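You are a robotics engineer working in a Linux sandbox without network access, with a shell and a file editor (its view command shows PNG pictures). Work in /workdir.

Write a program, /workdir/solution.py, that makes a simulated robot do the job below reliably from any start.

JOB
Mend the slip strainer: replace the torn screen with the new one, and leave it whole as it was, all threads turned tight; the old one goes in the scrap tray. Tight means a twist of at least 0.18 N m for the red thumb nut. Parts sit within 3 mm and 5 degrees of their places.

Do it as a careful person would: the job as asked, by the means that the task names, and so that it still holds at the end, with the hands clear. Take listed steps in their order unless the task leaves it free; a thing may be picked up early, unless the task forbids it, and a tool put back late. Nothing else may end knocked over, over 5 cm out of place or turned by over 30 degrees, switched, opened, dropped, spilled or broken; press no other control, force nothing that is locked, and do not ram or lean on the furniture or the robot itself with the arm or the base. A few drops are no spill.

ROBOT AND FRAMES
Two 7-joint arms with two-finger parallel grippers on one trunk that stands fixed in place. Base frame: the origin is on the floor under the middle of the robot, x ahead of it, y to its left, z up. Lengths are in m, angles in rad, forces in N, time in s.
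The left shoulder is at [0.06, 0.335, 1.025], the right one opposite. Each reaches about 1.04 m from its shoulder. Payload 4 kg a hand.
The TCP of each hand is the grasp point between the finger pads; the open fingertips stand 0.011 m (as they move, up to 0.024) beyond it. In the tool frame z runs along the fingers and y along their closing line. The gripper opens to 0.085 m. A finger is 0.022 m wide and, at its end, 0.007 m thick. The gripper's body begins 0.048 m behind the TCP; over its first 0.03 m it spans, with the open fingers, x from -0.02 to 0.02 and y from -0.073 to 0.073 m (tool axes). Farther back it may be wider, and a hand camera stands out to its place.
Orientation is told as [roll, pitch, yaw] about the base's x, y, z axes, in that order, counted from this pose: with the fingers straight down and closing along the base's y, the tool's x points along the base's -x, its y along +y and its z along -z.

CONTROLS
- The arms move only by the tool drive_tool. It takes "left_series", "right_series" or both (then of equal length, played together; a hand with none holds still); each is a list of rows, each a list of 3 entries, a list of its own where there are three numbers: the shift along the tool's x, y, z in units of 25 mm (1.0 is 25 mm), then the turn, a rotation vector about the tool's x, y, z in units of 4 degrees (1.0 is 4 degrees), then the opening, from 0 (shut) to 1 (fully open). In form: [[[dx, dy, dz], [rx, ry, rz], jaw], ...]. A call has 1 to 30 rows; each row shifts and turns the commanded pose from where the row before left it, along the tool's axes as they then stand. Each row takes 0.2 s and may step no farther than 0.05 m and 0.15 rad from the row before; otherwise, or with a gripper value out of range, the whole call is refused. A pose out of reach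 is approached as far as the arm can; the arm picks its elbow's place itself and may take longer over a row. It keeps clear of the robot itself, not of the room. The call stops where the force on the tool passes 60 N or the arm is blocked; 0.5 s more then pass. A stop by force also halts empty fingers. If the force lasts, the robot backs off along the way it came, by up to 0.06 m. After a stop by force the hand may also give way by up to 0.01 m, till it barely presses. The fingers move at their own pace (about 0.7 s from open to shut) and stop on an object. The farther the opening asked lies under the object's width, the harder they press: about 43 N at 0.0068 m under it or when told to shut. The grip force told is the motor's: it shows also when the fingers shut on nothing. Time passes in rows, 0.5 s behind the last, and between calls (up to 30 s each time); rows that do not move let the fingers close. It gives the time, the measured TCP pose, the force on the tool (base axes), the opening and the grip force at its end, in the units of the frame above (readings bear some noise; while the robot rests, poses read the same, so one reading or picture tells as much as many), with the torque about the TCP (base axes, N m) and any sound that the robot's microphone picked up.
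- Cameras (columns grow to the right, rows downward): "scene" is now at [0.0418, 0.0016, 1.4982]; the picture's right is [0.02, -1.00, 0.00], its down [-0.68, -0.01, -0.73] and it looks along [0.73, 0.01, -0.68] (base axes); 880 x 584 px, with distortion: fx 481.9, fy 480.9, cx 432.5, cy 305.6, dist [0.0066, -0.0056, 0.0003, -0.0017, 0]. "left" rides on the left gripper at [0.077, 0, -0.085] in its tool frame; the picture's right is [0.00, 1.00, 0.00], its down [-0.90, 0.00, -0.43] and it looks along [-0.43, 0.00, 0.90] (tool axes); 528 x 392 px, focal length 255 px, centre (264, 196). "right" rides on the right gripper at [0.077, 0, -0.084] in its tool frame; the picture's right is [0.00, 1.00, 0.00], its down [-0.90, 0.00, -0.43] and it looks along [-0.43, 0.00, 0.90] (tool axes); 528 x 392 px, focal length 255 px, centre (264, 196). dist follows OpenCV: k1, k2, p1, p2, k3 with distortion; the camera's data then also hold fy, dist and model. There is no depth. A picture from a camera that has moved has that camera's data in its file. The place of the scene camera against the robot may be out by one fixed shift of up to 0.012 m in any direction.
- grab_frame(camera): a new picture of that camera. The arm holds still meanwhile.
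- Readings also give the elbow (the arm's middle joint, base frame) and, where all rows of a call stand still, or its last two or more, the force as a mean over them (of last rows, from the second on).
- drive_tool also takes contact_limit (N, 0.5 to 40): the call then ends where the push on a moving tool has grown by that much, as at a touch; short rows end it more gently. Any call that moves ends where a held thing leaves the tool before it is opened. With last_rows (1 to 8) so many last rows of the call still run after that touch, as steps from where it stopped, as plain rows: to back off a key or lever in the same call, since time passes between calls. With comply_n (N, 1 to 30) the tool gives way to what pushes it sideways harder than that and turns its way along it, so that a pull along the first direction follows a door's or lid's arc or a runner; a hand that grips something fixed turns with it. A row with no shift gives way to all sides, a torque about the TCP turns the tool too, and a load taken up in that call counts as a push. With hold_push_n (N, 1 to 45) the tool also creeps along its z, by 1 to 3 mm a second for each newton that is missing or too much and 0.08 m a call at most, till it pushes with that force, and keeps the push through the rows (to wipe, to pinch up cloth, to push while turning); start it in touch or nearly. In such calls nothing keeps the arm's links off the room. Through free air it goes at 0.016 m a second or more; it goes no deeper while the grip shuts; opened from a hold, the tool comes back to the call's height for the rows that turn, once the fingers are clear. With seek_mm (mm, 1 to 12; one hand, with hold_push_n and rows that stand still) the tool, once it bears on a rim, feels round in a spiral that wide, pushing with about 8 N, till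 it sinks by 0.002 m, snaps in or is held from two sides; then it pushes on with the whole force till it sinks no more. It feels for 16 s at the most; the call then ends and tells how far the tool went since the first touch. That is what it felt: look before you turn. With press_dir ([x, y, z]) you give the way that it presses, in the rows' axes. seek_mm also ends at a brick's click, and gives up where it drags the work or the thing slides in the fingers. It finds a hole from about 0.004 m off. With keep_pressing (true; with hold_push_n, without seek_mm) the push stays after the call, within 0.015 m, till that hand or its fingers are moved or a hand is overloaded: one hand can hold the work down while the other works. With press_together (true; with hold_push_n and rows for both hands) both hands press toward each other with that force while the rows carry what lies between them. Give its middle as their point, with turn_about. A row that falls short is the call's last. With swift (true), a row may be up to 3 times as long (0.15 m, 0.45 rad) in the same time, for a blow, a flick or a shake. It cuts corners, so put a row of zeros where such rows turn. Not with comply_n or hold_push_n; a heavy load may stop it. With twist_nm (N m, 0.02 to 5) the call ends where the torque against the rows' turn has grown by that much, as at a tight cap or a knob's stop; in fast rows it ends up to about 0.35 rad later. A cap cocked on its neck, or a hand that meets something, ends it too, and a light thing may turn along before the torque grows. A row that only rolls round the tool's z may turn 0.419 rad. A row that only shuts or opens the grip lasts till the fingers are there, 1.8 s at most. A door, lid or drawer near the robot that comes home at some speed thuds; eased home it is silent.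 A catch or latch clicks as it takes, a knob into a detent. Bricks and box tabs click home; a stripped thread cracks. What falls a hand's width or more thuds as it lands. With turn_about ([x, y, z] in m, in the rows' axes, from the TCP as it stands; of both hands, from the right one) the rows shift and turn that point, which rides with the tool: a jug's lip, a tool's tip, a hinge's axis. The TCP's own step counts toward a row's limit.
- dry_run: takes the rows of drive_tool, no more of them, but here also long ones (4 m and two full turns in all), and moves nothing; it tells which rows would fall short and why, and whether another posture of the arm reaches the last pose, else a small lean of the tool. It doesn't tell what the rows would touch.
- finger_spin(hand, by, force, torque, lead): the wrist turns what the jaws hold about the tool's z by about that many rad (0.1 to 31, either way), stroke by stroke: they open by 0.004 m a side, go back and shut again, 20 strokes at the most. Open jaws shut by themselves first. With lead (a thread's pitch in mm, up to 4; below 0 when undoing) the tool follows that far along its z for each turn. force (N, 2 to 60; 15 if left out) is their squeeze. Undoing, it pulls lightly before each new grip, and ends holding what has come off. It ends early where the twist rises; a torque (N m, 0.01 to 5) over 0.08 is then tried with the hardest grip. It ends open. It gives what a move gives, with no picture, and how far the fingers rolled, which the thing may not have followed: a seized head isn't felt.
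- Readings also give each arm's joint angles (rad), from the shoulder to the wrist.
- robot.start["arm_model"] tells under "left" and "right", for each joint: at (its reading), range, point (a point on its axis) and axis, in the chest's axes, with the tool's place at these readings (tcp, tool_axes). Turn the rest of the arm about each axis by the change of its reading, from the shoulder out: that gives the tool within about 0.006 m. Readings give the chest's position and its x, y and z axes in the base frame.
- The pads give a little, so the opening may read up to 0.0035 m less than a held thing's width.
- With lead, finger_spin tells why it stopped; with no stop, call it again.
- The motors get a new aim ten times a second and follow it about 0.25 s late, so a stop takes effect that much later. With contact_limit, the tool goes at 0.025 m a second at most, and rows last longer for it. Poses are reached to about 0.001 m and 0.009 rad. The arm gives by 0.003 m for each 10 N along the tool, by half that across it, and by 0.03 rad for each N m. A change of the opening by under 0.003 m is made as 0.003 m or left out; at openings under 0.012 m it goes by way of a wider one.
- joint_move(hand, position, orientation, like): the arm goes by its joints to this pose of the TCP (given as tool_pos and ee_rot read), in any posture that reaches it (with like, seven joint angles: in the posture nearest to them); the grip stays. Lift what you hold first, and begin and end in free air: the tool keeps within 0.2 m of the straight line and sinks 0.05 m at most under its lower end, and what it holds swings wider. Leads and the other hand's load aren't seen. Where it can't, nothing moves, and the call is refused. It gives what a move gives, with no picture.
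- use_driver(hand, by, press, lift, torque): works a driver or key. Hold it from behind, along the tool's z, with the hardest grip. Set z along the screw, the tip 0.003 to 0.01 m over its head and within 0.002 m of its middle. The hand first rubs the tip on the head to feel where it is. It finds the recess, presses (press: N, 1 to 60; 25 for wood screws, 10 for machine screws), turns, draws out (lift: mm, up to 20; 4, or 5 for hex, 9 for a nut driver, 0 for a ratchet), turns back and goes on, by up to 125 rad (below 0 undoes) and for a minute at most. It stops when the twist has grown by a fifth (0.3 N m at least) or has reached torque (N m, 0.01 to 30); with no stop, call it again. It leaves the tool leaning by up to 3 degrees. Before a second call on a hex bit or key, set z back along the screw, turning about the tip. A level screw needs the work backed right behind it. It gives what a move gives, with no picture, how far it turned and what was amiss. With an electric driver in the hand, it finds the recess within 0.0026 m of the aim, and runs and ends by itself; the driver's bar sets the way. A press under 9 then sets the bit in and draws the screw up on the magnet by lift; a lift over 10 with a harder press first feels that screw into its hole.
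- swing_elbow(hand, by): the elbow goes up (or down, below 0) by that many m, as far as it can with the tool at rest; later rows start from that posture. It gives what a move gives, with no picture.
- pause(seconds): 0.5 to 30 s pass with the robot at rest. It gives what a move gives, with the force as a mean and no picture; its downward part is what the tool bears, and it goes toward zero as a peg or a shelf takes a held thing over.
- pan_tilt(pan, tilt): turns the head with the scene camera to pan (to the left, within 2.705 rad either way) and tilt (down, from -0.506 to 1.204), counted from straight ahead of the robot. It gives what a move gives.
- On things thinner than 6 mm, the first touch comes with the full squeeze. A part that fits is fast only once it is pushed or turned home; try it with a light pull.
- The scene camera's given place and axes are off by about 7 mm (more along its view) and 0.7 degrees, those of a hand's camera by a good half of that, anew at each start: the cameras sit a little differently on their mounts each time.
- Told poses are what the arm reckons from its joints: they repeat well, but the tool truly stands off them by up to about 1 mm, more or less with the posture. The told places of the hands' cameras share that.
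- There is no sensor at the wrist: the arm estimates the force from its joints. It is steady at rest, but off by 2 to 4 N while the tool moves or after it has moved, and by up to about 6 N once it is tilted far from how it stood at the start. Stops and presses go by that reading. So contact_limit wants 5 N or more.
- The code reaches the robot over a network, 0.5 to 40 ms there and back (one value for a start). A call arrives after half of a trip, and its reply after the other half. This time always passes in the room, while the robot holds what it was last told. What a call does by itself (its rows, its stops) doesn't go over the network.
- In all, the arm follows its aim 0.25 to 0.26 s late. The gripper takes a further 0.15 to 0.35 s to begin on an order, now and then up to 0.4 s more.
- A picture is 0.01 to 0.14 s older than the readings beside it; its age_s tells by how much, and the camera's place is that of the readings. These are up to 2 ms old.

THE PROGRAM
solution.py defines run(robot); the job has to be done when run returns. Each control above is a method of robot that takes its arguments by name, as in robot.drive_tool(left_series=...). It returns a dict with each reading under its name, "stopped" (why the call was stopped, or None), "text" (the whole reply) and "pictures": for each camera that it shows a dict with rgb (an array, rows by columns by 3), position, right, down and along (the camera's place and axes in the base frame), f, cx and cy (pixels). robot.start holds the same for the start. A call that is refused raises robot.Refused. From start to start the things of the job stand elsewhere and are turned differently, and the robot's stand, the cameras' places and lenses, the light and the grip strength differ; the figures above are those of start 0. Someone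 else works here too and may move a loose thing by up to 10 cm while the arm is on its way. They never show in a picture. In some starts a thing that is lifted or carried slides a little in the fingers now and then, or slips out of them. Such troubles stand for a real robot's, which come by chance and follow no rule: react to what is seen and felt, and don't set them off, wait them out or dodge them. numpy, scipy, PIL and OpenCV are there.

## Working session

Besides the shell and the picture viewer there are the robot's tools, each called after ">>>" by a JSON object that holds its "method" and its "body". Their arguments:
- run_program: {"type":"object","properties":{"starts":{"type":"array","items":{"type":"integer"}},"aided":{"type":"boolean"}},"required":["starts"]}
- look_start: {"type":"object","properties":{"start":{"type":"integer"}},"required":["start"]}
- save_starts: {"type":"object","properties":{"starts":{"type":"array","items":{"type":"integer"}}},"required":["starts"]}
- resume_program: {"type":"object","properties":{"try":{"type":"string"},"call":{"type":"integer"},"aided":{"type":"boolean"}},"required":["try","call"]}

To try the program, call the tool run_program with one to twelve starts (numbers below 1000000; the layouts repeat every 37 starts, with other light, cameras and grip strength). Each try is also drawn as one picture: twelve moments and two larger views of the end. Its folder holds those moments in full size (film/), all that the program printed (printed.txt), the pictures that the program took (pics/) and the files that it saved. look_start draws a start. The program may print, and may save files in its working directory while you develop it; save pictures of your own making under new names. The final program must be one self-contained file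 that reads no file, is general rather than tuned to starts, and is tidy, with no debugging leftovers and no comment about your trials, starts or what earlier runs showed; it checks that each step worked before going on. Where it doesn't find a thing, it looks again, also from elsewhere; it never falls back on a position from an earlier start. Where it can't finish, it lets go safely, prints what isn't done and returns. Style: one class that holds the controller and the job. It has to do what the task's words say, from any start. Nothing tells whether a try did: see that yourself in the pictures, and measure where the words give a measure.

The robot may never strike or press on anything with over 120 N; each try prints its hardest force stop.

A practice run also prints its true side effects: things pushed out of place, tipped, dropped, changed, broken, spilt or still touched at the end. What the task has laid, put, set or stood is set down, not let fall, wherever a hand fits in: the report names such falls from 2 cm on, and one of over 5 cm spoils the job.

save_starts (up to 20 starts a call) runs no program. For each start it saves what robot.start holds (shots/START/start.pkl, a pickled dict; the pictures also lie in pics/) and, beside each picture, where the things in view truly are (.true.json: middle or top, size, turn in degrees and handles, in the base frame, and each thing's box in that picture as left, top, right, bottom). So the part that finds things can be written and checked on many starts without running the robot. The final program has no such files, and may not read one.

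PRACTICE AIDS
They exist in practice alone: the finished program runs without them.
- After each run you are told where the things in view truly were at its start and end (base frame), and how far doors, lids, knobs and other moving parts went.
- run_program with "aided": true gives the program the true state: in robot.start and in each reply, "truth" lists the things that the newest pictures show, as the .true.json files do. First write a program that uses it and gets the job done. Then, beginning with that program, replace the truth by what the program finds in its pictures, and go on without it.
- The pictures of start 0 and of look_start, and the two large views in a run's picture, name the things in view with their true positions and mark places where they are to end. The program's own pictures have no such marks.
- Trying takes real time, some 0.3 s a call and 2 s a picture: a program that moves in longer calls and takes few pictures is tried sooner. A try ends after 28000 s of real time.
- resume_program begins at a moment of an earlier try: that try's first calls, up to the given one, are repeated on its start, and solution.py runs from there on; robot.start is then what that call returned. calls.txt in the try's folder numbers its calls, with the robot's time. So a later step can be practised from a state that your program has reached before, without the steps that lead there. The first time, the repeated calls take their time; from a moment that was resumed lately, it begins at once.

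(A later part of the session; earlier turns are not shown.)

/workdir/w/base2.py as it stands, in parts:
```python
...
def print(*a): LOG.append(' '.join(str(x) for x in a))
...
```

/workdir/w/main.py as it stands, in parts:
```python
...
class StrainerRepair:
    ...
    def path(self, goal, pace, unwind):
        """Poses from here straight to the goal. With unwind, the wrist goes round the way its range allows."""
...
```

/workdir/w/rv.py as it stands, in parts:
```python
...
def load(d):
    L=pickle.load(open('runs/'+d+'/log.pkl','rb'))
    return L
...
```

```bash
cd /workdir; cat w/hook.py | head -150; sed -n 1400,1600p w/main.py
```

```text
# ---------------------------------------------------------------- development logging
import pickle, time, traceback
_LOG = open('log.txt', 'w'); _PICS = []
np.set_printoptions(suppress=True, precision=4, linewidth=200)
_S = Record(n=0, depth=0, truth=None, job=None, cpu=0.0)


def _log(*a):
    print('  ' * _S.depth + ' '.join(str(x) for x in a), file=_LOG, flush=True)


def _p(pose):
    if pose is None:
        return 'None'
    return '[%.4f %.4f %.4f y%.0f l%.1f]' % (*pose[:3, 3], np.degrees(heading(pose)), np.degrees(lean(pose)))


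def _err(part):
    if not _S.truth or part.pose is None:
        return ''
    name = {'first thumb nut': 'red thumb', 'second thumb nut': 'red thumb', 'scrap tray': 'mend scrap'}.get(part.name, part.name)
    off = {'brush bridge': -0.015, 'strainer stand': 0.071, 'scrap tray': 0.004}.get(part.name, 0)
    mine = apply(part.pose, [0, 0, off])
    ts = [t for t in _S.truth if t['name'].startswith(name)]
    if not ts:
        return 'err ?'
    t = min(ts, key=lambda t: np.linalg.norm(np.array(t.get('centre', t.get('top'))) - mine))
    s = part.symmetry or 1e-9
    return 'ERR %s yaw %.1f tilt %s' % (np.round((mine - t.get('centre', t.get('top'))) * 1000, 1).tolist(),
                                        np.degrees((heading(part.pose) - np.radians(t['yaw']) + s / 2) % s - s / 2), t.get('tilt'))


def _call(self, control, **kw):
    _S.n += 1
    if control == 'drive_tool' and self.load and _S.fuse is not None and 'contact_limit' not in kw:
        rows = kw[self.hand + '_series']
        if _S.fuse < len(rows):
            k = _S.fuse
            jaw = (self.width() + 0.012) / FULL_OPENING
            rows = [[r[0], r[1], jaw if i >= k else r[2]] for i, r in enumerate(rows[:min(k + 5, 22)])]
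            rows += [[[0, 0, 0], [0, 0, 0], jaw]] * 3 + [self.row()] * 5
            kw[self.hand + '_series'] = rows
            _S.fuse = None
            _log('DROP', self.load.name)
        else:
            _S.fuse -= len(rows)
    try:
        r = getattr(self.robot, control)(**kw)
    except Exception as e:
        _log('#%d' % _S.n, control, 'REFUSED', e)
        raise
    self.state.update(r)
    if control == 'grab_frame':
        cam = kw['camera']
        t = r.get('truth')
        _S.truth = t['things'] if isinstance(t, dict) else t
        pic = dict(r['pictures'][cam])
        pic['rgb'] = cv2.imencode('.jpg', pic['rgb'], [1, 93])[1]
        _PICS.append(dict(n=_S.n, cam=cam, pic=pic, truth=_S.truth, hand=self.hand, mount=self.mounts[cam].copy(), hold=self.hold,
                          load=self.load and self.load.name, poses={p.name: p.pose for p in self.parts}, after={},
                          state={k: v for k, v in self.state.items() if k.startswith(('left_', 'right_', 'time'))}))
        _log('#%d look %s (pic %d)' % (_S.n, cam, len(_PICS) - 1))
    else:
        h = self.hand
        rows = kw.get(h + '_series', ())
        opts = {k: v for k, v in kw.items() if not k.endswith('series') and k not in ('hand', 'press_dir')}
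        extra = [l for l in r['text'].split('\n') if l.startswith(('heard', 'fingers rolled', 'strokes', 'note', 'went', 'row', 'fell'))]
        _log('#%d %s %s%s %s t %.0f' % (_S.n, control[:6], h[0], len(rows) or '', opts or '', r['time_s']), np.array(r[h + '_tool_pos']),
             np.round(r[h + '_ee_rot'], 2), 'F', np.round(r[h + '_ft_force'], 0), 'w %.4f' % r[h + '_grip_width'],
             'j7 %.2f' % r[h + '_joint angles'][6], r['stopped'] or '', '; '.join(extra))
    return r


StrainerRepair.call = _call


def _wrap(name, after=None, quiet=False):
    inner = getattr(StrainerRepair, name)

    def outer(self, *a, **k):
        if not quiet:
            _log('>', name, *[x.name if hasattr(x, 'name') else x for x in a if isinstance(x, str) or hasattr(x, 'name')])
            _S.depth += 1
        t = time.process_time()
        try:
            r = inner(self, *a, **k)
        except BaseException as e:
            _log('!!', name, type(e).__name__, e)
            raise
        finally:
            _S.depth -= not quiet
        if after:
            _log('=', name, after(self, r, *a), '(%.1fs)' % (time.process_time() - t))
            if _PICS:
                _PICS[-1]['after'] = {p.name: p.pose for p in self.parts}
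        return r
    setattr(StrainerRepair, name, outer)


for _n in ('advance', 'pick', 'place', 'find', 'inspect', 'withdraw', 'park', 'look_at', 'hand_over'):
    if hasattr(StrainerRepair, _n):
        _wrap(_n)
_wrap('survey', lambda s, r: ' | '.join('%s %s %s' % (p.name, _p(p.pose), _err(p)) for p in (s.stand, s.new, s.tray)))
_wrap('close_in', lambda s, r, *a: r)
_wrap('set_down', lambda s, r, *a: r)
_wrap('tighten', lambda s, r, *a: r)
_wrap('run_down', lambda s, r, *a: r)
_wrap('straddle', lambda s, r, p, *a: '%s %s %s' % (r, _p(p.pose), _err(p)))
_wrap('calibrate', lambda s, r, h, *a: '%s %s mount %s' % (_p(s.stand.pose), _err(s.stand), s.mounts[h][:3, 3]))
_wrap('track', lambda s, r, p, *a: '%s %s %s %s' % (p.name, r, _p(p.pose), _err(p)), True)
_wrap('track_stand', lambda s, r, *a: '%s %s %s' % (r, _p(s.stand.pose), _err(s.stand)), True)
_wrap('watch_load', lambda s, r, *a: '%s %s hold %s' % (_p(s.load.pose), _err(s.load), s.hold[:3, 3]), True)
_wrap('plan', lambda s, r, p, d, *a: '%s %s %s' % (p.name, d, r and '%s lean %.2f %s' % (r.hand, lean(r.grasp @ FINGERS_DOWN), _p(r.goal))), True)
_wrap('choose_goal', lambda s, r, p, d, *a: '%s %s' % (d, _p(r)), True)
_wrap('plan_righting', lambda s, r, p: r and '%s lean %.2f' % (r.hand, lean(r.grasp @ FINGERS_DOWN)), True)
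_wrap('examine', lambda s, r, p, *a: '%s %s %s %s' % (p.name, r, _p(p.pose), _err(p)))
_inner_rec = StrainerRepair.recognise


def _rec(self, views, part, place, extent):
    _PICS[-1]['examine'] = dict(part=part.name, place=place, extent=extent, count=len(views))
    return _inner_rec(self, views, part, place, extent)


StrainerRepair.recognise = _rec
DROPS = None
_S.fuse, _S.rng, _S.armed = None, None, False
_inner_place, _DROPPED = StrainerRepair.place, set()


def _place(self, part, destination):
    key = part.name, self.new in self.mounted
    if DROPS and key not in _DROPPED and _S.rng.random() < DROPS.get(part.name.split()[-1], 0):
        _S.fuse = int(_S.rng.integers(6, 40))
    _DROPPED.add(key)
    try:
        return _inner_place(self, part, destination)
    finally:
        _S.fuse = None


StrainerRepair.place = _place
_best_fit = best_fit


def best_fit(views, guesses, spans):
    r = _best_fit(views, guesses, spans)
    if guesses:
    def watch_load(self):
        """Measures how the held part lies in the fingers now, and returns the view.
        A fit that puts a nut out beyond the fingertips cannot be true."""
        part, tool = self.load, self.tool()
        view = self.look()
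        sigma = [0.005, 0.001, 0.005, 0.03, 0.15, 0.3 if part in self.nuts else 0.05]
        expected = tool @ self.hold
        pads = tool @ frame([0, 0, 0.012])
        swings = [pads @ frame(pitch=angle) @ np.linalg.inv(pads) @ expected for angle in steps(0.8, 0.08)]
        slides = np.stack(np.meshgrid(steps(0.015, 0.003), [0.0], steps(0.015, 0.003)), -1).reshape(-1, 3)
        poses = [expected] + scan(view, part, swings, slides @ tool[:3, :3].T, 0.002)
        stayed, slid = (best_fit([view], [guess(part, pose, sigma, tool[:3, :3]) for pose in rivals], spans)
                        for rivals, spans in (([expected], (3, 2, 2)), (poses, (14, 10, 7, 5, 3, 2, 2))))
        if slid and part in self.nuts and (slid.pose - tool)[:3, 3] @ tool[:3, 2] > finger_tip(self.width()) + 0.007:
            slid = None
        found = slid if slid and (not stayed or slid.merit > 1.2 * stayed.merit) else stayed
        if found:
            self.hold = np.linalg.inv(tool) @ twin_nearest(found.pose, expected, part.symmetry)
        part.pose = tool @ self.hold
        return view

    # Moving

    def call(self, control, **arguments):
        reply = getattr(self.robot, control)(**arguments)
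        self.state.update(reply)
        return reply

    def tool(self):
        roll, pitch, yaw = self.state[f'{self.hand}_ee_rot']
        return frame(self.state[f'{self.hand}_tool_pos'], yaw, pitch, roll) @ FINGERS_DOWN

    def width(self):
        return max(self.state[f'{self.hand}_grip_width'], 0.0)

    def winding(self):
        return self.state[f'{self.hand}_joint angles'][6]

    def angles(self):
        """The hand's yaw, pitch and roll; the yaw counts on as far as the wrist is wound."""
        tool = self.tool()
        return hand_angles(tool, middle_yaw(self.hand, tool[:3, 3]) - SIDES[self.hand] * self.winding())

    def turn_to(self, goal):
        """How far the hand has to turn to the goal, going round the way that the wrist's range allows."""
        return np.linalg.norm(hand_angles(goal, middle_yaw(self.hand, goal[:3, 3])) - self.angles())

    def row(self, step=np.eye(4)):
        """A row for drive_tool that makes this step in the tool's frame, at the opening last asked for."""
        shift, degrees = step[:3, 3], Rotation.from_matrix(step[:3, :3]).as_rotvec(degrees=True)
        return [(shift / 0.025).tolist(), (degrees / 4).tolist(), min(self.opening[self.hand] / FULL_OPENING, 1.0)]

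    def use(self, hand):
        """Makes this the working hand; the other one waits out of the way."""
        if self.hand not in (None, hand):
            self.park()
        self.hand = hand

    def park(self):
        self.travel(waiting_pose(self.hand))

    def unwind_shoulder(self):
        """Changes from a posture with the shoulder turned round backward, in which it would soon reach its end."""
        joints, place, angles = (list(self.state[f'{self.hand}_{key}'])
                                 for key in ('joint angles', 'tool_pos', 'ee_rot'))
        if joints[1] < 0:
            with suppress(self.robot.Refused):
                self.call('joint_move', hand=self.hand, position=place, orientation=angles,
                          like=[0, 0.3, 0, 1.5, 0, 1.5, joints[6]])

    def drive(self, rows, **options):
        """Plays the rows and returns why they stopped early, if they did. Notices the loss of a held part."""
        stop = None
        for first in range(0, len(rows), 30):
            stop = self.call('drive_tool', **{f'{self.hand}_series': rows[first:first + 30]}, **options)['stopped']
            if self.load and self.width() < min(self.load.width[0], 0.008):
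                part, self.load = self.load, None
                part.pose = self.tool() @ self.hold
                raise InterruptedError(f'the {part.name} slipped out of the fingers')
            if stop:
                break
        return stop

    def grip(self, opening):
        self.opening[self.hand] = opening
        self.drive([self.row()] * 5)

    def path(self, goal, pace, unwind):
        """Poses from here straight to the goal. With unwind, the wrist goes round the way its range allows."""
        hand, start, first = self.hand, self.tool(), self.angles()
        last = hand_angles(goal, middle_yaw(hand, goal[:3, 3]) if unwind else first[0])
        count = int(np.ceil(max(distance(start, goal) / pace, np.linalg.norm(last - first) / min(5 * pace, 0.13), 1)))
        poses = [start]
        for k in np.arange(1, count + 1) / count:
            place, angles = start[:3, 3] + (goal - start)[:3, 3] * k, first + (last - first) * k
            pose = within_reach(hand, hand_pose(place, *angles))
            shares = np.linspace(1, 0, int(distance(poses[-1], pose) / 0.04) + 2)[1:]
            poses += [shifted(pose, share * (poses[-1] - pose)[:3, 3]) for share in shares]
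        return poses

    def move(self, goal, pace=0.025, unwind=False, exact=False, **options):
        """Moves straight to the goal, by pace a row. With options it returns the stop; else it makes sure to arrive."""
        goal = within_reach(self.hand, goal)
        for attempt in range(4):
            poses = self.path(goal, pace, unwind and not attempt)
            rows = [self.row(np.linalg.inv(before) @ after) for before, after in pairwise(poses)]
            if options:
                return self.drive(rows, **options)
            stop = self.drive(rows + [self.row()] * 2)
            if stop and 'left the tool' not in stop:
                raise InterruptedError(f'the {self.hand} hand was stopped on its way')
            miss, twist = distance(self.tool(), goal), turn(self.tool(), goal)
            if (miss < 0.0007 and twist < 0.006) or (miss < 0.004 and twist < 0.03 and (attempt or not exact)):
                return None
            if miss > 0.004 and np.linalg.norm(self.state[f'{self.hand}_ft_force']) > 15:
                break
        raise InterruptedError(f'the {self.hand} hand does not reach its goal')

    def lower(self, goal, strict=True):
        """Goes down to the goal gently and returns whether it got there.
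        At a touch it stops and, if strict, backs off and gives the attempt up."""
        start = self.tool()
        if distance(start, goal) > 0.002 and self.move(goal, pace=0.005, contact_limit=8):
            if distance(self.tool(), goal) > 0.003:
                if not strict:
                    return False
                self.move(start, pace=0.01)
                raise InterruptedError(f'the {self.hand} hand met something on its way down')
        self.move(goal, exact=True)
        return True

    def wind_to(self, angle):
        """Rolls the hand about its own axis until the last joint stands at that angle."""
        roll = SIDES[self.hand] * (angle - self.winding())
        count = int(abs(roll) / 0.15) + 1
        self.drive([self.row(frame(yaw=roll / count))] * count + [self.row()] * 2)

    def swing(self, goal):
        """Goes to a very differently tilted pose in free air; the last joint is centred while the hand tilts."""
        self.wind_to(0.0)
        tilted = within_reach(self.hand, goal @ frame(yaw=heading(np.linalg.inv(goal) @ self.tool())), EASY_REACH)
        self.move(tilted)
        self.wind_to(wrap(self.winding() + SIDES[self.hand] * heading(np.linalg.inv(tilted) @ goal)))

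    def carry(self, goal):
        """Takes the load to the goal. A nut is turned at the lower end of the way, where it would not fall far."""
        low, high = sorted((self.tool(), goal), key=lambda pose: pose[2, 3])
        turning = shifted(high, (low - high)[:3, 3])
        if self.load in self.nuts and self.turn_to(goal) > 0.6 and is_workable(self.hand, turning, 0.1):
            self.travel(turning)
        self.travel(goal)

    def travel(self, goal, opening=None):
        """Goes to the goal, or as near above it as is safe, in level legs that clear everything. A load is kept low."""
        heights, gripper = self.terrain(self.load)[1], gripper_points(max(opening or 0, self.width()))

        def safe_height(pose):
            load = [apply(self.hold, body_points(self.load))] if self.load else []
            placed = apply(pose, np.vstack([gripper] + load))
            return pose[2, 3] + (heights[cell_of(placed)] - placed[:, 2]).max() + 0.015

        def climb(pose, level):
            if self.load and level < self.tool()[2, 3] - 0.01:
                self.watch_load()
            level = max(level, safe_height(pose))
            if abs(level - self.tool()[2, 3]) > 0.003:
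                self.move(at_height(pose, level), pace=0.015)

        way = self.path(goal, 0.02, True)
        needs = np.array([safe_height(pose) for pose in way])
        needs[[0, -1]] = np.maximum(needs[[0, -1]], [way[0][2, 3], goal[2, 3]])
        cuts = [0, len(way) - 1]
        for level in np.arange(needs.min() + 0.015, needs.max() - 0.03, 0.02) if self.load else ():
            for k in np.clip(np.flatnonzero(needs > level)[[0, -1]] + [-1, 1], 0, len(way) - 1):
                if all(np.linalg.norm((way[k] - way[cut])[:2, 3]) > 0.045 for cut in cuts):
                    cuts.append(k)
        for first, last in pairwise(sorted(cuts)):
            climb(self.tool(), needs[first:last + 1].max())
            self.opening[self.hand] = opening or self.opening[self.hand]
            self.move(at_height(way[last], self.tool()[2, 3]), unwind=True)
        climb(goal, goal[2, 3])


def run(robot):
    StrainerRepair(robot).run()
```

```bash
cd /workdir; ls runs/037_start1132/pics | sed -n 140,165p; cat runs/037_start1132/printed.txt | tail -30
```

```text
296_left.png
301_left.json
301_left.png
304_left.json
304_left.png
308_left.json
308_left.png
311_left.json
311_left.png
314_left.json
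314_left.png
317_left.json
317_left.png
322_left.json
322_left.png
325_left.json
325_left.png
331_left.json
331_left.png
334_left.json
334_left.png
338_left.json
338_left.png
342_left.json
342_left.png
344_left.json
Stopped: the second thumb nut cannot be set down. Not done: first thumb nut tight; second thumb nut tight.
While withdrawing: the right hand met something on its way down.
calls 386 time 1028 cpu 61
```

```bash
cd /workdir; ls runs/037_start1132/pics | grep png | tr '\n' ' '; python3 - <<'EOF'
import pickle, cv2, numpy as np, sys
sys.path.insert(0,'w')
P=pickle.load(open('runs/037_start1132/log.pkl','rb'))
print(type(P), len(P))
ims=[]
for k in (73,74,75,76,78,88):
    p=P[k]; im=cv2.imdecode(p['pic']['rgb'],1)[:,:,::-1]
    im=np.ascontiguousarray(im)
    cv2.putText(im,str(k),(10,30),0,1,(0,255,255),2)
    ims.append(im)
    print(k,[ (t['name'],t.get('centre'),t.get('tilt'),t.get('yaw')) for t in p['truth'] if 'nut' in t['name']])
cv2.imwrite('w/v_1132.png', np.vstack([np.hstack(ims[:3]),np.hstack(ims[3:])]))
EOF
```

```text
000_left.png 000_right.png 000_scene.png 007_scene.png 011_left.png 013_left.png 016_left.png 018_left.png 027_right.png 030_right.png 032_right.png 035_right.png 044_left.png 052_left.png 062_left.png 072_left.png 081_left.png 083_left.png 085_left.png 090_left.png 094_left.png 097_left.png 101_left.png 109_left.png 116_left.png 123_left.png 131_left.png 133_left.png 136_left.png 138_left.png 143_left.png 146_left.png 149_left.png 153_left.png 156_left.png 162_left.png 165_left.png 168_left.png 171_left.png 172_left.png 178_left.png 182_left.png 185_left.png 192_right.png 196_right.png 201_right.png 204_right.png 207_right.png 210_right.png 212_right.png 216_right.png 220_right.png 223_right.png 228_left.png 232_left.png 237_left.png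 241_left.png 248_left.png 250_left.png 255_left.png 259_left.png 263_left.png 269_left.png 273_left.png 276_left.png 280_left.png 286_left.png 289_left.png 294_left.png 296_left.png 301_left.png 304_left.png 308_left.png 311_left.png 314_left.png 317_left.png 322_left.png 325_left.png 331_left.png 334_left.png 338_left.png 342_left.png 344_left.png 346_left.png 348_left.png 352_left.png 356_left.png 361_left.png 363_left.png 365_left.png 368_left.png 371_left.png 373_left.png 375_left.png 377_left.png 379_left.png 381_left.png 383_left.png 385_left.png 387_left.png 392_left.png <class 'list'> 98
73 [('red thumb nut', [0.559, 0.3, 0.748], 0, -75.0), ('red thumb nut', [0.73, 0.119, 0.748], 0, -180.0)]
74 [('red thumb nut', [0.559, 0.3, 0.748], 0, -75.0), ('red thumb nut', [0.73, 0.12, 0.766], 1, 179.0)]
75 [('red thumb nut', [0.559, 0.3, 0.748], 0, -75.0), ('red thumb nut', [0.604, 0.043, 0.909], 1, 173.0)]
76 [('red thumb nut', [0.559, 0.3, 0.748], 0, -75.0), ('red thumb nut', [0.606, 0.041, 0.911], 36, 165.0)]
78 [('red thumb nut', [0.559, 0.3, 0.748], 0, -75.0), ('red thumb nut', [0.606, 0.042, 0.893], 37, 166.0)]
88 [('red thumb nut', [0.559, 0.3, 0.748], 0, -75.0), ('red thumb nut', [0.561, 0.018, 1.117], 0, 175.0)]
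```

View /workdir/w/v_1132.png

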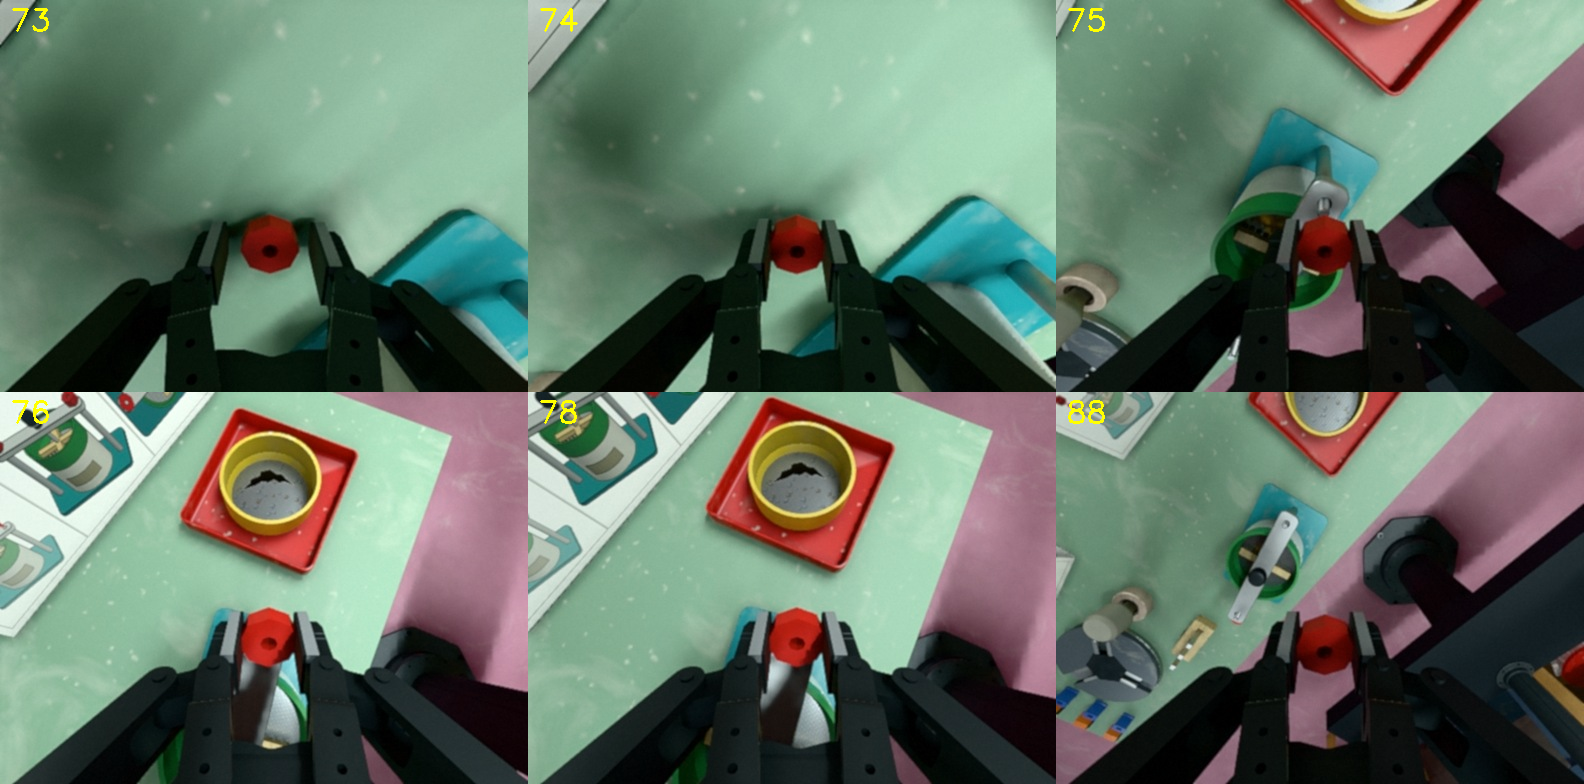

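```bash
cd /workdir; sed -n 1,660p w/main.py
```

```text
"""Mends the slip strainer: thumb nuts and brush bridge off, torn screen into the scrap tray, new screen in,
bridge and nuts back on. Parts are found by fitting their outlines to the camera pictures; every grasp is
planned against the arms' reach and a height map of the table, and every step is checked by eye or by feel."""
from contextlib import suppress
from itertools import pairwise, product
from types import SimpleNamespace as Record

import cv2
import numpy as np
from scipy.spatial import cKDTree
from scipy.spatial.transform import Rotation

# The robot
SIDES = {'left': 1, 'right': -1}
FINGERS_DOWN = np.diag([-1.0, 1.0, -1.0, 1.0])
FULL_OPENING = 0.085
UPPER_ARM, FOREARM, WRIST_TO_TCP = 0.42, 0.3143, 0.3095
EASY_REACH, FULL_REACH = 0.70, 0.731
LEAST_BEND, MOST_BEND = 0.25, 2.0
STEEPEST_HAND, EASY_TILT, SELF_RIGHTING = 1.0, 0.8, 0.65
MOUNT_SIGMA = {'left': [0.003, 0.003, 0.008, 0.007, 0.007, 0.007], 'right': [0.003, 0.003, 0.008, 0.007, 0.007, 0.007],
               'scene': [0.009, 0.009, 0.014, 0.013, 0.013, 0.013]}

# The table and its map
TABLE = 0.74
TABLE_CHROMA = np.array([-0.24, -0.17])
CELL = 0.005
CELLS = np.stack(np.meshgrid(np.arange(0.3, 1.15, CELL), np.arange(-0.65, 0.75, CELL), indexing='ij'), -1)
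LOWEST_STRANGER, TALLEST_STRANGER = 0.06, 0.28
MEETING = np.array([0.59, 0.0, TABLE + 0.39])

# The strainer; heights count from the table
STUD_SPAN = 0.085
SCREEN_SEAT, BRIDGE_SEAT, NUT_SEAT, NUT_LEAD_IN = 0.087, 0.128, 0.136, 0.007
PLATE_TOP, TRAY_FLOOR = 0.008, 0.004
THREAD_PITCH_MM = 1.25
RUNNING_TORQUE, TIGHTENING_TORQUE, LOOSENING_TORQUE = 0.08, 0.4, 0.6

UP = np.array([0.0, 0.0, 1.0])
HOPELESS = 30.0
MOST_STEPS = 36


# Geometry

def frame(place=(0, 0, 0), yaw=0.0, pitch=0.0, roll=0.0):
    pose = np.eye(4)
    pose[:3, :3] = Rotation.from_euler('xyz', [roll, pitch, yaw]).as_matrix()
    pose[:3, 3] = place
    return pose


def apply(pose, points):
    return np.asarray(points) @ pose[:3, :3].T + pose[:3, 3]


def shifted(pose, shift):
    new = pose.copy()
    new[:3, 3] += shift
    return new


def at_height(pose, z):
    return shifted(pose, (z - pose[2, 3]) * UP)


def nudged(pose, step, axes=np.eye(3)):
    """The pose shifted by step[:3] and turned about its own origin by step[3:], in the given axes."""
    new = shifted(pose, axes @ step[:3])
    new[:3, :3] = Rotation.from_rotvec(axes @ step[3:]).as_matrix() @ pose[:3, :3]
    return new


def distance(first, second):
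    return np.linalg.norm(first[:3, 3] - second[:3, 3])


def turn(first, second):
    return np.arccos(np.clip((np.trace(first[:3, :3].T @ second[:3, :3]) - 1) / 2, -1, 1))


def lean(pose):
    return np.arccos(np.clip(pose[2, 2], -1, 1))


def heading(pose):
    return np.arctan2(pose[1, 0] - pose[0, 1], pose[0, 0] + pose[1, 1])


def wrap(angle):
    return (angle + np.pi) % (2 * np.pi) - np.pi


def twin_nearest(pose, other, symmetry):
    """Of the poses that look alike, turned about their own z by multiples of symmetry, the one nearest the other."""
    angle = heading(np.linalg.inv(pose) @ other)
    return pose @ frame(yaw=round(angle / symmetry) * symmetry if symmetry else angle)


def ramp(value, zero, one):
    return np.clip((value - zero) / (one - zero), 0, 1)


def steps(limit, step):
    return np.arange(-round(limit / step), round(limit / step) + 1) * step


def circle(radius, z, sides=48, x=0.0, phase=0.0):
    angle = np.arange(sides) * 2 * np.pi / sides + phase
    return np.c_[x + radius * np.cos(angle), radius * np.sin(angle), np.full(sides, z)]


def rectangle(length, width, corner, z):
    arc = circle(corner, z, 24, phase=np.pi / 24)
    return arc + np.sign(arc) * [length / 2 - corner, width / 2 - corner, 0]


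def prism(outline, bottom):
    return np.vstack([outline, outline * [1, 1, 0] + bottom * UP])


def block(*sections):
    """The corners of a solid between two level rectangles, each given as (x from, x to, y from, y to, z)."""
    return np.array([(x, y, z) for x0, x1, y0, y1, z in sections for x in (x0, x1) for y in (y0, y1)])


# The arm and the gripper

def shoulder(hand):
    return np.array([0.06, 0.335 * SIDES[hand], 1.025])


def azimuth(hand, place):
    return np.arctan2(*(np.asarray(place) - shoulder(hand))[1::-1])


def hand_pose(place, yaw, pitch=0.0, roll=0.0):
    """The fingers pointing down at that yaw, then swung about the hand's level axes."""
    return frame(place, yaw) @ nudged(np.eye(4), [0, 0, 0, roll, pitch, 0]) @ FINGERS_DOWN


def backed(tool, gap, up=UP):
    """The hand pose drawn back by gap, as nearly along up as the open fingers allow."""
    way = up - tool[:3, 1] * (up @ tool[:3, 1])
    return shifted(tool, gap * way / np.linalg.norm(way))


def waiting_pose(hand):
    return hand_pose([0.36, 0.6 * SIDES[hand], 1.04], 1.5 * SIDES[hand])


def wrist_offset(hand, tool):
    return tool[:3, 3] - WRIST_TO_TCP * tool[:3, 2] - shoulder(hand)


def wrist_bend(hand, tool):
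    """How far the hand is bent down from the forearm, with the elbow up."""
    offset = wrist_offset(hand, tool)
    span, outward = np.linalg.norm(offset), offset * [1, 1, 0] / np.linalg.norm(offset[:2])
    fold = np.arccos(np.clip((span ** 2 + FOREARM ** 2 - UPPER_ARM ** 2) / (2 * span * FOREARM), -1, 1))
    slope = np.arcsin(offset[2] / span) - fold
    return slope - np.arctan2(tool[2, 2], tool[:3, 2] @ outward)


def middle_yaw(hand, place):
    """The hand's yaw over that place with the last joint in the middle of its range."""
    return azimuth(hand, place) + SIDES[hand] * (np.pi - 0.3)


def wrist_wind(hand, tool):
    """How far the last joint stands from the middle of its range."""
    return abs(wrap(heading(tool @ FINGERS_DOWN) - middle_yaw(hand, tool[:3, 3])))


def hand_angles(tool, near_yaw):
    """Yaw, pitch and roll of a hand pose, the yaw within half a turn of near_yaw."""
    yaw = near_yaw + wrap(heading(tool @ FINGERS_DOWN) - near_yaw)
    roll, pitch, _ = Rotation.from_matrix((frame(yaw=-yaw) @ tool @ FINGERS_DOWN)[:3, :3]).as_rotvec()
    return np.array([yaw, pitch, roll])


def too_far(hand, tool, reach=FULL_REACH):
    """Whether the arm is too short, or so stretched that the wrist cannot bend far enough."""
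    span = np.linalg.norm(wrist_offset(hand, tool))
    return span > reach or (span > 0.64 and wrist_bend(hand, tool) > MOST_BEND)


def too_near(hand, tool):
    """Whether the elbow comes to stand over the shoulder, where the first joint may wind round to its end."""
    return np.linalg.norm(wrist_offset(hand, tool) - UPPER_ARM * UP) < FOREARM + 0.05


def is_workable(hand, tool, lift):
    """Whether the arm can take this pose and lift the hand from it by so much."""
    lifted = shifted(tool, lift * UP)
    return (wrist_wind(hand, tool) < 2.5 and lean(tool @ FINGERS_DOWN) < STEEPEST_HAND
            and wrist_bend(hand, tool) > LEAST_BEND
            and not (too_far(hand, tool) or too_far(hand, lifted) or too_near(hand, lifted)))


def within_reach(hand, tool, reach=FULL_REACH):
    """The pose, shifted level toward the shoulder or away from it as far as the arm needs."""
    outward = wrist_offset(hand, tool) * [1, 1, 0]
    outward *= 0.002 / np.linalg.norm(outward)
    while too_far(hand, tool, reach) and wrist_offset(hand, tool) @ outward > 0.0004:
        tool = shifted(tool, -outward)
    while too_near(hand, tool):
        tool = shifted(tool, outward)
    return tool


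def finger_tip(width):
    """How far the fingertips stand beyond the TCP at this opening."""
    return np.sqrt(0.0568 ** 2 - (width / 2 - 0.0054) ** 2) - 0.0325


def finger_solids(width):
    """The fingers, their links and the palm at this opening, in the tool frame."""
    half, tip = width / 2, finger_tip(width)
    finger = [block((-0.011, 0.011, half, half + 0.008, tip), (-0.011, 0.011, half, half + 0.008, tip - 0.038)),
              block((-0.011, 0.011, half + 0.004, half + 0.013, tip - 0.018),
                    (-0.014, 0.014, half + 0.002, half + 0.027, tip - 0.047)),
              block((-0.02, 0.02, half + 0.001, half + 0.013, tip - 0.045), (-0.02, 0.02, 0.007, 0.02, -0.085)),
              block((-0.014, 0.014, half + 0.012, half + 0.03, tip - 0.044), (-0.014, 0.014, 0.045, 0.073, -0.092))]
    palm = block((-0.038, 0.038, -0.045, 0.045, -0.08), (-0.038, 0.038, -0.045, 0.045, -0.085))
    return finger + [solid * [1, -1, 1] for solid in finger] + [palm]


def gripper_points(width):
    """Points throughout the gripper, its camera and the wrist, in the tool frame."""
    camera = block((0.05, 0.105, -0.025, 0.025, -0.072), (0.04, 0.115, -0.025, 0.025, -0.125))
    back = block((-0.061, -0.035, -0.023, 0.023, -0.08), (-0.061, -0.035, -0.023, 0.023, -0.135))
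    wrist = block((-0.045, 0.088, -0.048, 0.048, -0.135), (-0.045, 0.075, -0.05, 0.05, -0.22))
    mix = np.array([[1, 0], [2 / 3, 1 / 3], [1 / 3, 2 / 3], [0, 1]])
    solids = finger_solids(width) + [camera, back, wrist]
    return np.vstack([np.kron(mix, np.kron(mix, mix)) @ solid for solid in solids])


# The parts. Features are outlines to look for: the silhouette of a 'solid' or what shows through a 'hole', with the
# colour on its inner side (None for any edge). Marks are points that have a colour or, with a negative weight, lie
# just beside it. Sites are places to pinch.

def feature(kind, colour, *loops, facing=0, upright=None):
    """An outline. With facing 1 or -1 it shows only from the part's top or from its underside, and a flat one not
    edge-on; with upright True or False it is used only while the part is, or is not, about upright; seen from
    beside, a slight lean counts."""
    grazing = 0.2 if facing and np.ptp(np.vstack(loops)[:, 2]) == 0 else 0.0
    return Record(kind=kind, colour=colour, loops=loops, facing=facing, grazing=grazing, upright=upright)


def site(pose, depth, swing, cost=0.0):
    """The pads close along the pose's y and reach depth past its origin, coming from within swing of its z."""
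    return Record(pose=pose, depth=depth, swing=swing, cost=cost)


def make_part(name, features, solids, foot=0.0, symmetry=np.pi, marks=(), least=(0.14, 0.7, 0.24), **handling):
    """A part. A fit counts only with at least that share of its outlines seen and that agreement; to be recognised
    where it was not expected, the part has to reach the last figure as its merit in one of the views."""
    return Record(name=name, features=features, solids=solids, foot=foot, symmetry=symmetry, marks=marks,
                  least=least, pose=None, seat=None, **handling)


def grasps(part, up):
    """The costs and tool poses, in the part's frame, of all its grasps by a hand that comes from about that side."""
    for place in part.sites:
        x, _, z = up @ place.pose[:3, :3]
        level = np.arctan2(x, z)
        for pitch in part.pitches:
            if abs(level + pitch) < place.swing:
                reach = (place.depth - 0.011 * abs(np.sin(pitch))) / np.cos(pitch)
                yield place.cost, place.pose @ frame(pitch=level + pitch) @ FINGERS_DOWN @ frame((reach - 0.0235) * UP)


def second_grasps(part, first):
    """The costs and tool poses of the grasps from the part's top while another hand holds it at the first."""
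    holder, taker = cKDTree(apply(first, gripper_points(part.width[1]))), gripper_points(part.opening)
    for cost, grasp in grasps(part, UP):
        if lean(grasp @ FINGERS_DOWN) < STEEPEST_HAND and first[:3, 2] @ grasp[:3, 2] < 0.27:
            crowding = max(0.012 - holder.query(apply(grasp, taker))[0].min(), 0)
            yield cost + lean(grasp @ FINGERS_DOWN) + 2000 * crowding, grasp


def body_points(part):
    corners = np.vstack([solid[::max(len(solid) // 16, 1)] for solid in part.solids])
    return np.vstack([corners * [k, k, 1] for k in (1, 0.75, 0.5, 0.25)])


def clearance(part, pose):
    """How far the part's lowest point is above the table."""
    return apply(pose, np.vstack(part.solids))[:, 2].min() - TABLE


def make_stand():
    plate = rectangle(0.2088, 0.1291, 0.0129, 0.0067)
    posts = [prism(circle(0.008, 0.142, 8, x), 0) for x in (-STUD_SPAN, STUD_SPAN)]
    return make_part('strainer stand', [feature('solid', 'teal', prism(plate, 0))],
                     [prism(plate, 0), prism(circle(0.0575, 0.075, 16), 0)] + posts)


def make_tray():
    rim = rectangle(0.168, 0.168, 0.0092, 0.0274)
    wall = block((0.08, 0.084, -0.084, 0.084, 0), (0.08, 0.084, -0.084, 0.084, 0.028))
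    return make_part('scrap tray', [feature('solid', 'red', rim, rectangle(0.16, 0.16, 0.0092, 0))],
                     [prism(rim * [1, 1, 0.15], 0)] + [apply(frame(yaw=k * np.pi / 2), wall) for k in range(4)],
                     symmetry=np.pi / 2)


def make_screen(name, colour):
    outer, inner = circle(0.0575, 0.02), circle(0.0533, 0.02)
    features = [feature('solid', colour, prism(outer, -0.0113), circle(0.0512, -0.02)),
                feature('hole', colour, inner, circle(0.0488, -0.016), facing=1),
                feature('solid', None, outer), feature('solid', 'darker', inner, facing=1)]
    marks = [(colour, prism(circle(0.0555, 0.017, 16), -0.009), 1.0), (colour, circle(0.068, 0.02, 16), -0.5)]
    sites = [site(frame(yaw=k * np.pi / 12) @ frame([0.0554, 0, 0.02], yaw), 0.024, 0.9)
             for k in range(24) for yaw in (-np.pi / 2, np.pi / 2)]
    wall = block((0.053, 0.056, -0.015, 0.015, 0.02), (0.053, 0.056, -0.015, 0.015, -0.011))
    solids = [prism(circle(0.0512, -0.016, 16), -0.02)] + [apply(frame(yaw=k * np.pi / 6), wall) for k in range(12)]
    return make_part(name, features, solids, foot=0.02, symmetry=0.0, marks=marks, sites=sites,
                     pitches=(0.0, 0.3, 0.45, 0.6, 0.8), width=(0.002, 0.009), opening=0.022, lift=0.09, hover=0.038,
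                     entry=0.018)


def make_bridge():
    bar, slab = rectangle(0.198, 0.0268, 0.0084, 0), prism(rectangle(0.198, 0.026, 0.0084, 0), -0.01)
    knob = np.vstack([prism(circle(0.0124, 0.0226, 24), 0.009), circle(0.0104, 0.0246, 24)])
    arm, brush = (block(*[(-0.0055, 0.0055, -0.0437, 0.0437, z) for z in (-0.038, low)]) for low in (-0.045, -0.056))
    features = [feature('solid', 'grey', prism(bar, -0.002), upright=True), feature('solid', 'black', knob),
                feature('solid', 'wood', arm), feature('solid', 'wood', arm[:, [1, 0, 2]], facing=-1),
                feature('solid', None, slab, upright=False),
                feature('solid', None, slab[:len(bar)], facing=1, upright=False),
                feature('solid', None, slab[len(bar):], facing=-1, upright=False)]
    for x in (-STUD_SPAN, STUD_SPAN):
        features += [feature('hole', 'grey', circle(0.0053, 0, 16, x), circle(0.0053, -0.002, 16, x), upright=True),
                     feature('solid', None, circle(0.0053, 0, 16, x), facing=1)]
    strip = np.array([(x, y, -0.002) for x in steps(0.092, 0.023) for y in (-0.009, 0.009) if x])
    cross = np.vstack([circle(radius, -0.043, 4) for radius in (0.024, 0.039)])
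    marks = [('grey', strip, 1.0), ('grey', strip * [1, 2.4, 1], -0.7), ('wood', cross, 0.6),
< truncated lines 338-387 >
...(middle, spread):
        return ramp(np.abs((hue - middle + 180) % 360 - 180), spread + 8, spread) * lit

    return {'red': near(-14, 20) * ramp(strength, 0.3, 0.6),
            'green': near(-150, 13) * vivid,
            'yellow': near(-84, 12) * ramp(strength, 0.25, 0.55),
            'wood': near(-74, 14) * ramp(strength, 0.15, 0.28) * ramp(strength, 1.0, 0.7),
            'teal': near(176, 14) * ramp(strength, 0.12, 0.25),
            'grey': ramp(np.maximum(strength * 0.7, -a - 0.7 * b - 0.03), 0.22, 0.12),
            'black': ramp(light, 70, 40),
            'darker': -1.5 * np.log(image.sum(axis=2) + 20),
            'table': near(-140, 18) * ramp(-a, 0.12, 0.18) * (1 - vivid)}


def make_view(picture, mount):
    """A picture with its camera's pose, its colour maps and a mask of what is clear to see."""
    given = np.eye(4)
    given[:3] = np.c_[picture['right'], picture['down'], picture['along'], picture['position']]
    return Record(pose=given @ mount, image=picture['rgb'].astype(np.float32), maps=colour_maps(picture['rgb']),
                  focal=np.array([picture['f'], picture.get('fy', picture['f'])]), dist=picture.get('dist'),
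                  centre=np.array([picture['cx'], picture['cy']]) - 0.5, clear=np.float32(1))


def masked(view, solids):
    """The view with its border and these solids blanked out."""
    clear = np.ones(view.image.shape[:2], np.uint8)
    for corners in solids:
        cv2.fillConvexPoly(clear, cv2.convexHull(project(view, corners).astype(np.int32)), 0)
    return Record(**{**vars(view), 'clear': view.clear * cv2.erode(clear, np.ones((5, 5), np.uint8), borderValue=0)})


def project(view, points, camera=None):
    camera = view.pose if camera is None else camera
    local = (points - camera[:3, 3]) @ camera[:3, :3]
    plane = np.clip(local[..., :2] / np.maximum(local[..., 2:], 0.005), -8, 8)
    if view.dist is not None:
        k1, k2, p1, p2 = view.dist[:4]
        x, y = np.moveaxis(np.clip(plane, -1.3, 1.3), -1, 0)
        r2 = x * x + y * y
        plane = plane + np.stack([x * r2 * (k1 + k2 * r2) + 2 * p1 * x * y + p2 * (r2 + 2 * x * x),
                                  y * r2 * (k1 + k2 * r2) + 2 * p2 * x * y + p1 * (r2 + 2 * y * y)], -1)
    return plane * view.focal + view.centre


def sample(layer, pixels):
    grid = pixels.astype(np.float32).reshape(len(pixels), -1, 2)
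    return cv2.remap(layer, grid, None, cv2.INTER_LINEAR).reshape(pixels.shape[:-1] + layer.shape[2:])


def silhouette(view, pose, corners):
    """Points along the silhouette of a convex solid, in its own frame, and their outward normals in the picture."""
    pixels = project(view, apply(pose, corners))
    first = cv2.convexHull(pixels.astype(np.float32), returnPoints=False).ravel()
    second = np.roll(first, -1)
    sides = pixels[second] - pixels[first]
    lengths = np.linalg.norm(sides, axis=1) + 1e-9
    ends = np.cumsum(lengths)
    count = int(np.clip(ends[-1] / 2, 16, 300))
    along = (np.arange(count) + 0.5) * ends[-1] / count
    side = np.searchsorted(ends, along)
    rest = ((ends[side] - along) / lengths[side])[:, None]
    points = corners[first[side]] * rest + corners[second[side]] * (1 - rest)
    return points, sides[side][:, ::-1] * [1, -1] / lengths[side, None]


def outline(view, pose, item):
    """Points along a feature's outline and their normals, which point away from the material."""
    _, beside, above = (view.pose - pose)[:3, 3] @ pose[:3, :3] / distance(view.pose, pose)
    if item.facing * above < item.grazing or item.upright == (lean(pose) > 0.6 - 0.48 * abs(beside)):
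        return (), ()
    if item.kind == 'solid':
        return silhouette(view, pose, np.vstack(item.loops))
    points, normals = [], []
    for loop, other in (item.loops, item.loops[::-1]):
        rim, outward = silhouette(view, pose, loop)
        window = project(view, apply(pose, other)).astype(np.float32)
        shows = [cv2.pointPolygonTest(window, tuple(pixel), False) > 0 for pixel in project(view, apply(pose, rim))]
        points.append(rim[shows])
        normals.append(-outward[shows])
    return np.vstack(points), np.vstack(normals)


def find_edges(view, pixels, normals, colour, span):
    """Along each normal, the offset of the likeliest edge of that colour within span pixels, and its weight."""
    offsets = np.arange(-span - 3, span + 3.1, 0.5)
    line = pixels[:, None] + offsets[:, None] * normals[:, None]
    sideways = normals[:, None, ::-1] * [1, -1]
    profile = sum(sample(view.image, line + k * sideways) for k in (-1, 0, 1)) / 3

    def at(values, shift):
        return values[:, 6 + shift:len(offsets) - 6 + shift]

    slope = np.linalg.norm(profile[:, 2:] - profile[:, :-2], axis=2)
    before, here, after = (at(slope, k) for k in (-2, -1, 0))
    contrast = np.linalg.norm(at(profile, 3) - at(profile, -3), axis=2) / (np.linalg.norm(at(profile, 0), axis=2) + 60)
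    weight = (here >= before) * (here > after) * ramp(contrast, 0.04, 0.14) * ramp(here, 3, 8)
    weight = weight * at(sample(view.clear, line), 0)
    if colour:
        evidence = sample(view.maps[colour], line)
        weight = weight * ramp(at(evidence, -3) + at(evidence, -5) - at(evidence, 3) - at(evidence, 5), 0.2, 1.2)
    sharpest = here / (cv2.dilate(here, np.ones((1, 11), np.uint8)) + 1e-6)
    row = np.arange(len(pixels))
    best = np.argmax(weight * sharpest * np.exp(-0.7 * (offsets[6:-6] / span) ** 2), axis=1)
    before, here, after = before[row, best], here[row, best], after[row, best]
    fraction = np.clip((after - before) / np.maximum(2 * (2 * here - before - after), 1e-6), -0.5, 0.5)
    return offsets[6 + best] + 0.5 * fraction, weight[row, best]


def guess(part, pose, sigma, axes=np.eye(3)):
    """A pose to be refined; sigma bounds its three shifts and three turns in the given axes."""
    return Record(part=part, pose=pose, sigma=np.array(sigma, float), axes=axes)


def match_edges(views, guesses, poses, span):
    """Pairs the outline points that each view shows with edges in its picture."""
    matches = []
    for v, view in enumerate(views):
        for g, (item, pose) in enumerate(zip(guesses, poses)):
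            for line in item.part.features:
                points, normals = outline(view, pose, line)
                if len(points) and (line.colour or span <= 4):
                    pixels = project(view, apply(pose, points))
                    shows = sample(view.clear, pixels) > 0.9
                    if shows.any():
                        points, normals, pixels = points[shows], normals[shows], pixels[shows]
                        offset, weight = find_edges(view, pixels, normals, line.colour, span)
                        matches.append(Record(view=v, guess=g, points=points, normals=normals, weight=weight,
                                              edge=pixels + offset[:, None] * normals))
    return matches


def fit(views, guesses, spans=(8, 5, 3, 2, 2), mount_sigma=(0,) * 6):
    """Moves the guesses, and with mount_sigma the camera on its mount, until the outlines lie on the pictures'
    edges. Rates each guess and returns the camera's correction."""
    sigma = np.concatenate([item.sigma for item in guesses] + [mount_sigma])
    free = np.flatnonzero(sigma)
    starts, cameras = [item.pose for item in guesses], [view.pose for view in views]
    x = np.zeros(len(sigma))

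    def placed(values):
        moves = values.reshape(-1, 6)
        correction = nudged(np.eye(4), moves[-1])
        return ([nudged(start, move, item.axes) for start, move, item in zip(starts, moves, guesses)],
                [camera @ correction for camera in cameras])

    def misses(values):
        poses, eyes = placed(values)
        return np.concatenate([((project(views[m.view], apply(poses[m.guess], m.points), eyes[m.view]) - m.edge)
                                * m.normals).sum(axis=1) for m in matches])

    for span in spans:
        matches = match_edges(views, guesses, placed(x)[0], span)
        if not matches:
            break
        weights = np.concatenate([m.weight for m in matches])
        base, miss = x.copy(), misses(x)
        jacobian = np.stack([(misses(x + 1e-5 * np.eye(len(x))[k]) - miss) / 1e-5 * sigma[k] for k in free], axis=1)
        for scale in np.geomspace(span, max(span / 6, 0.4), 8):
            left = miss + jacobian @ ((x - base)[free] / sigma[free])
            trust = 0.3 * weights / (1 + (left / scale) ** 2) ** 2 / max(scale, 1)
            normal = jacobian.T @ (jacobian * trust[:, None]) + np.eye(len(free))
            x[free] -= sigma[free] * np.linalg.solve(normal, jacobian.T @ (trust * left) + x[free] / sigma[free])
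        for view, eye in zip(views, placed(x)[1]):
            view.pose = eye
    for item, pose in zip(guesses, placed(x)[0]):
        item.pose = twin_nearest(pose, item.pose, item.part.symmetry)
        rate(views, item)
    return nudged(np.eye(4), x[-6:])


def rate(views, item):
    """Sets how well the pictures bear a guess out. Hidden stretches of outline count neither for nor against it."""
    found, total, denied = np.zeros(len(views)), np.full(len(views), 1e-6), 0.0
    for v, view in enumerate(views):
        for line in item.part.features:
            points, normals = outline(view, item.pose, line)
            if not len(points):
                continue
            pixels = project(view, apply(item.pose, points))
            hit, any_edge = (weight * (np.abs(offset) < 1.3) for offset, weight in
                             (find_edges(view, pixels, normals, colour, 2) for colour in (line.colour, None)))
            found[v] += hit.sum()
            total[v] += len(points)
            if line.colour not in (None, 'darker'):
                against = np.maximum(sample(view.maps['table'], pixels - 2.5 * normals),
                                     0.5 * (1 - any_edge) * sample(view.maps[line.colour], pixels + 2.5 * normals))
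                denied += ((1 - hit) * against * sample(view.clear, pixels)).sum()
    item.seen, item.shares = found.sum() / total.sum(), found / total
    item.agreement = found.sum() / (found.sum() + denied + 1)
    item.merit, item.best_merit = (share * item.agreement ** 2 for share in (item.seen, item.shares.max()))
    item.good = found.sum() > 14 and item.seen > item.part.least[0] and item.agreement > item.part.least[1]


def brass_on_top(views, item):
    """Whether a nut's brass collar shows on the side where, by this guess, its top would be."""
    def brass(view, radius):
        pixels = project(view, apply(item.pose, circle(radius, 0.011, 16)))
        return sample(np.maximum(view.maps['yellow'], view.maps['wood']) * view.clear, pixels).mean()

    def shows_top(view):
        return item.pose[:3, 2] @ (view.pose - item.pose)[:3, 3] > -0.2 * distance(view.pose, item.pose)

    return any((brass(view, 0.003) + brass(view, 0.006)) / 2 - brass(view, 0.014) > 0.22
               for view, share in zip(views, item.shares) if share > 0.3 and shows_top(view))


def scan(view, part, poses, shifts, step, count=4):
    """The few best of all these poses, each moved by each shift, by the colours on either side of their outlines."""
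    peaks = []
    for pose in poses:
        score = np.zeros(len(shifts))
        lines = [line for line in part.features if line.colour not in (None, 'darker')]
        outlines = [outline(view, pose, line) for line in lines]
        thin = max(sum(len(points) for points, _ in outlines) // 70, 1)
        for line, (points, normals) in zip(lines, outlines):
            if len(points):
                points, across = apply(pose, points[::thin]), step * normals[::thin] @ view.pose[:3, :2].T
                for block_start in range(0, len(shifts), 5000):
                    batch = slice(block_start, block_start + 5000)
                    inner, outer = (project(view, shifts[batch, None] + points + k * across) for k in (-1, 1))
                    contrast = sample(view.maps[line.colour], inner) - sample(view.maps[line.colour], outer)
                    score[batch] += (contrast * sample(view.clear, inner) * sample(view.clear, outer)).sum(axis=1)
        score *= thin / max(sum(len(points) for points, _ in outlines), 1)
        for _ in range(count):
            best = np.argmax(score)
            peaks.append((score[best], shifted(pose, shifts[best])))
            score[np.linalg.norm(shifts - shifts[best], axis=1) < 0.02] = -1
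    chosen = []
    for score, pose in sorted(peaks, key=lambda peak: -peak[0]):
        if score > 0.08 and len(chosen) < count and all(distance(pose, other) > 0.015 or turn(pose, other) > 0.2
                                                        for other in chosen):
            chosen.append(pose)
    return chosen


def tumble(views, part, middle, extent):
    """The likeliest poses of a part that lies any way up within the extent around the middle, best first.
    Random poses climb toward the part's colours in all views at once."""
    random, corners = np.random.default_rng(0), body_points(part)[::3]
    turns = Rotation.random(20000, random_state=random)
    places = middle + random.uniform(-extent, extent, (len(turns), 3)) * [1, 1, 0.6]
    for scale in np.geomspace(1, 0.1, 12):
        axes = turns.as_matrix()
        places[:, 2] = np.maximum(places[:, 2], TABLE - (axes[:, 2] @ corners.T).min(axis=1))
        score = np.zeros(len(places))
        for colour, points, weight in part.marks:
            placed = places[:, None] + points @ axes.transpose(0, 2, 1)
            for view in views:
                blur = 0.008 * scale * view.focal[0] / np.linalg.norm(view.pose[:3, 3] - middle)
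                layer = cv2.GaussianBlur(view.maps[colour] * view.clear, (0, 0), blur)
                score += weight * sample(layer, project(view, placed)).mean(axis=1)
        order = np.argsort(-score)
        niches = np.round(np.c_[places / 0.025, axes[:, :, 2] / 0.6][order])
        best = order[np.sort(np.unique(niches, axis=0, return_index=True)[1])[:1000]]
        crowd = np.tril(np.linalg.norm(places[best, None] - places[best], axis=2) < 0.03).sum(axis=1)
        poses = [np.vstack([np.c_[axes[k], places[k]], [0, 0, 0, 1]]) for k in best[crowd <= 6][:14]]
        parents = np.repeat(best[crowd <= 25][:200], 30)
        noise = scale * random.normal(size=(len(parents), 6)) * (np.arange(len(parents)) % 30 / 29)[:, None]
        places = places[parents] + 0.015 * noise[:, :3]
        turns = turns[parents] * Rotation.from_rotvec(0.6 * noise[:, 3:])
    return poses


def best_fit(views, guesses, spans):
    """The best borne out of these rival guesses, or None. The first one wins a close contest."""
    for item in guesses:
        fit(views, [item], spans)
    best = max(guesses, key=lambda item: item.merit * (1.15 if item is guesses[0] else 1), default=None)
    return best if best and best.good else None


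def likeliest(fits):
    return max(filter(None, fits), key=lambda item: item.merit, default=None)
```

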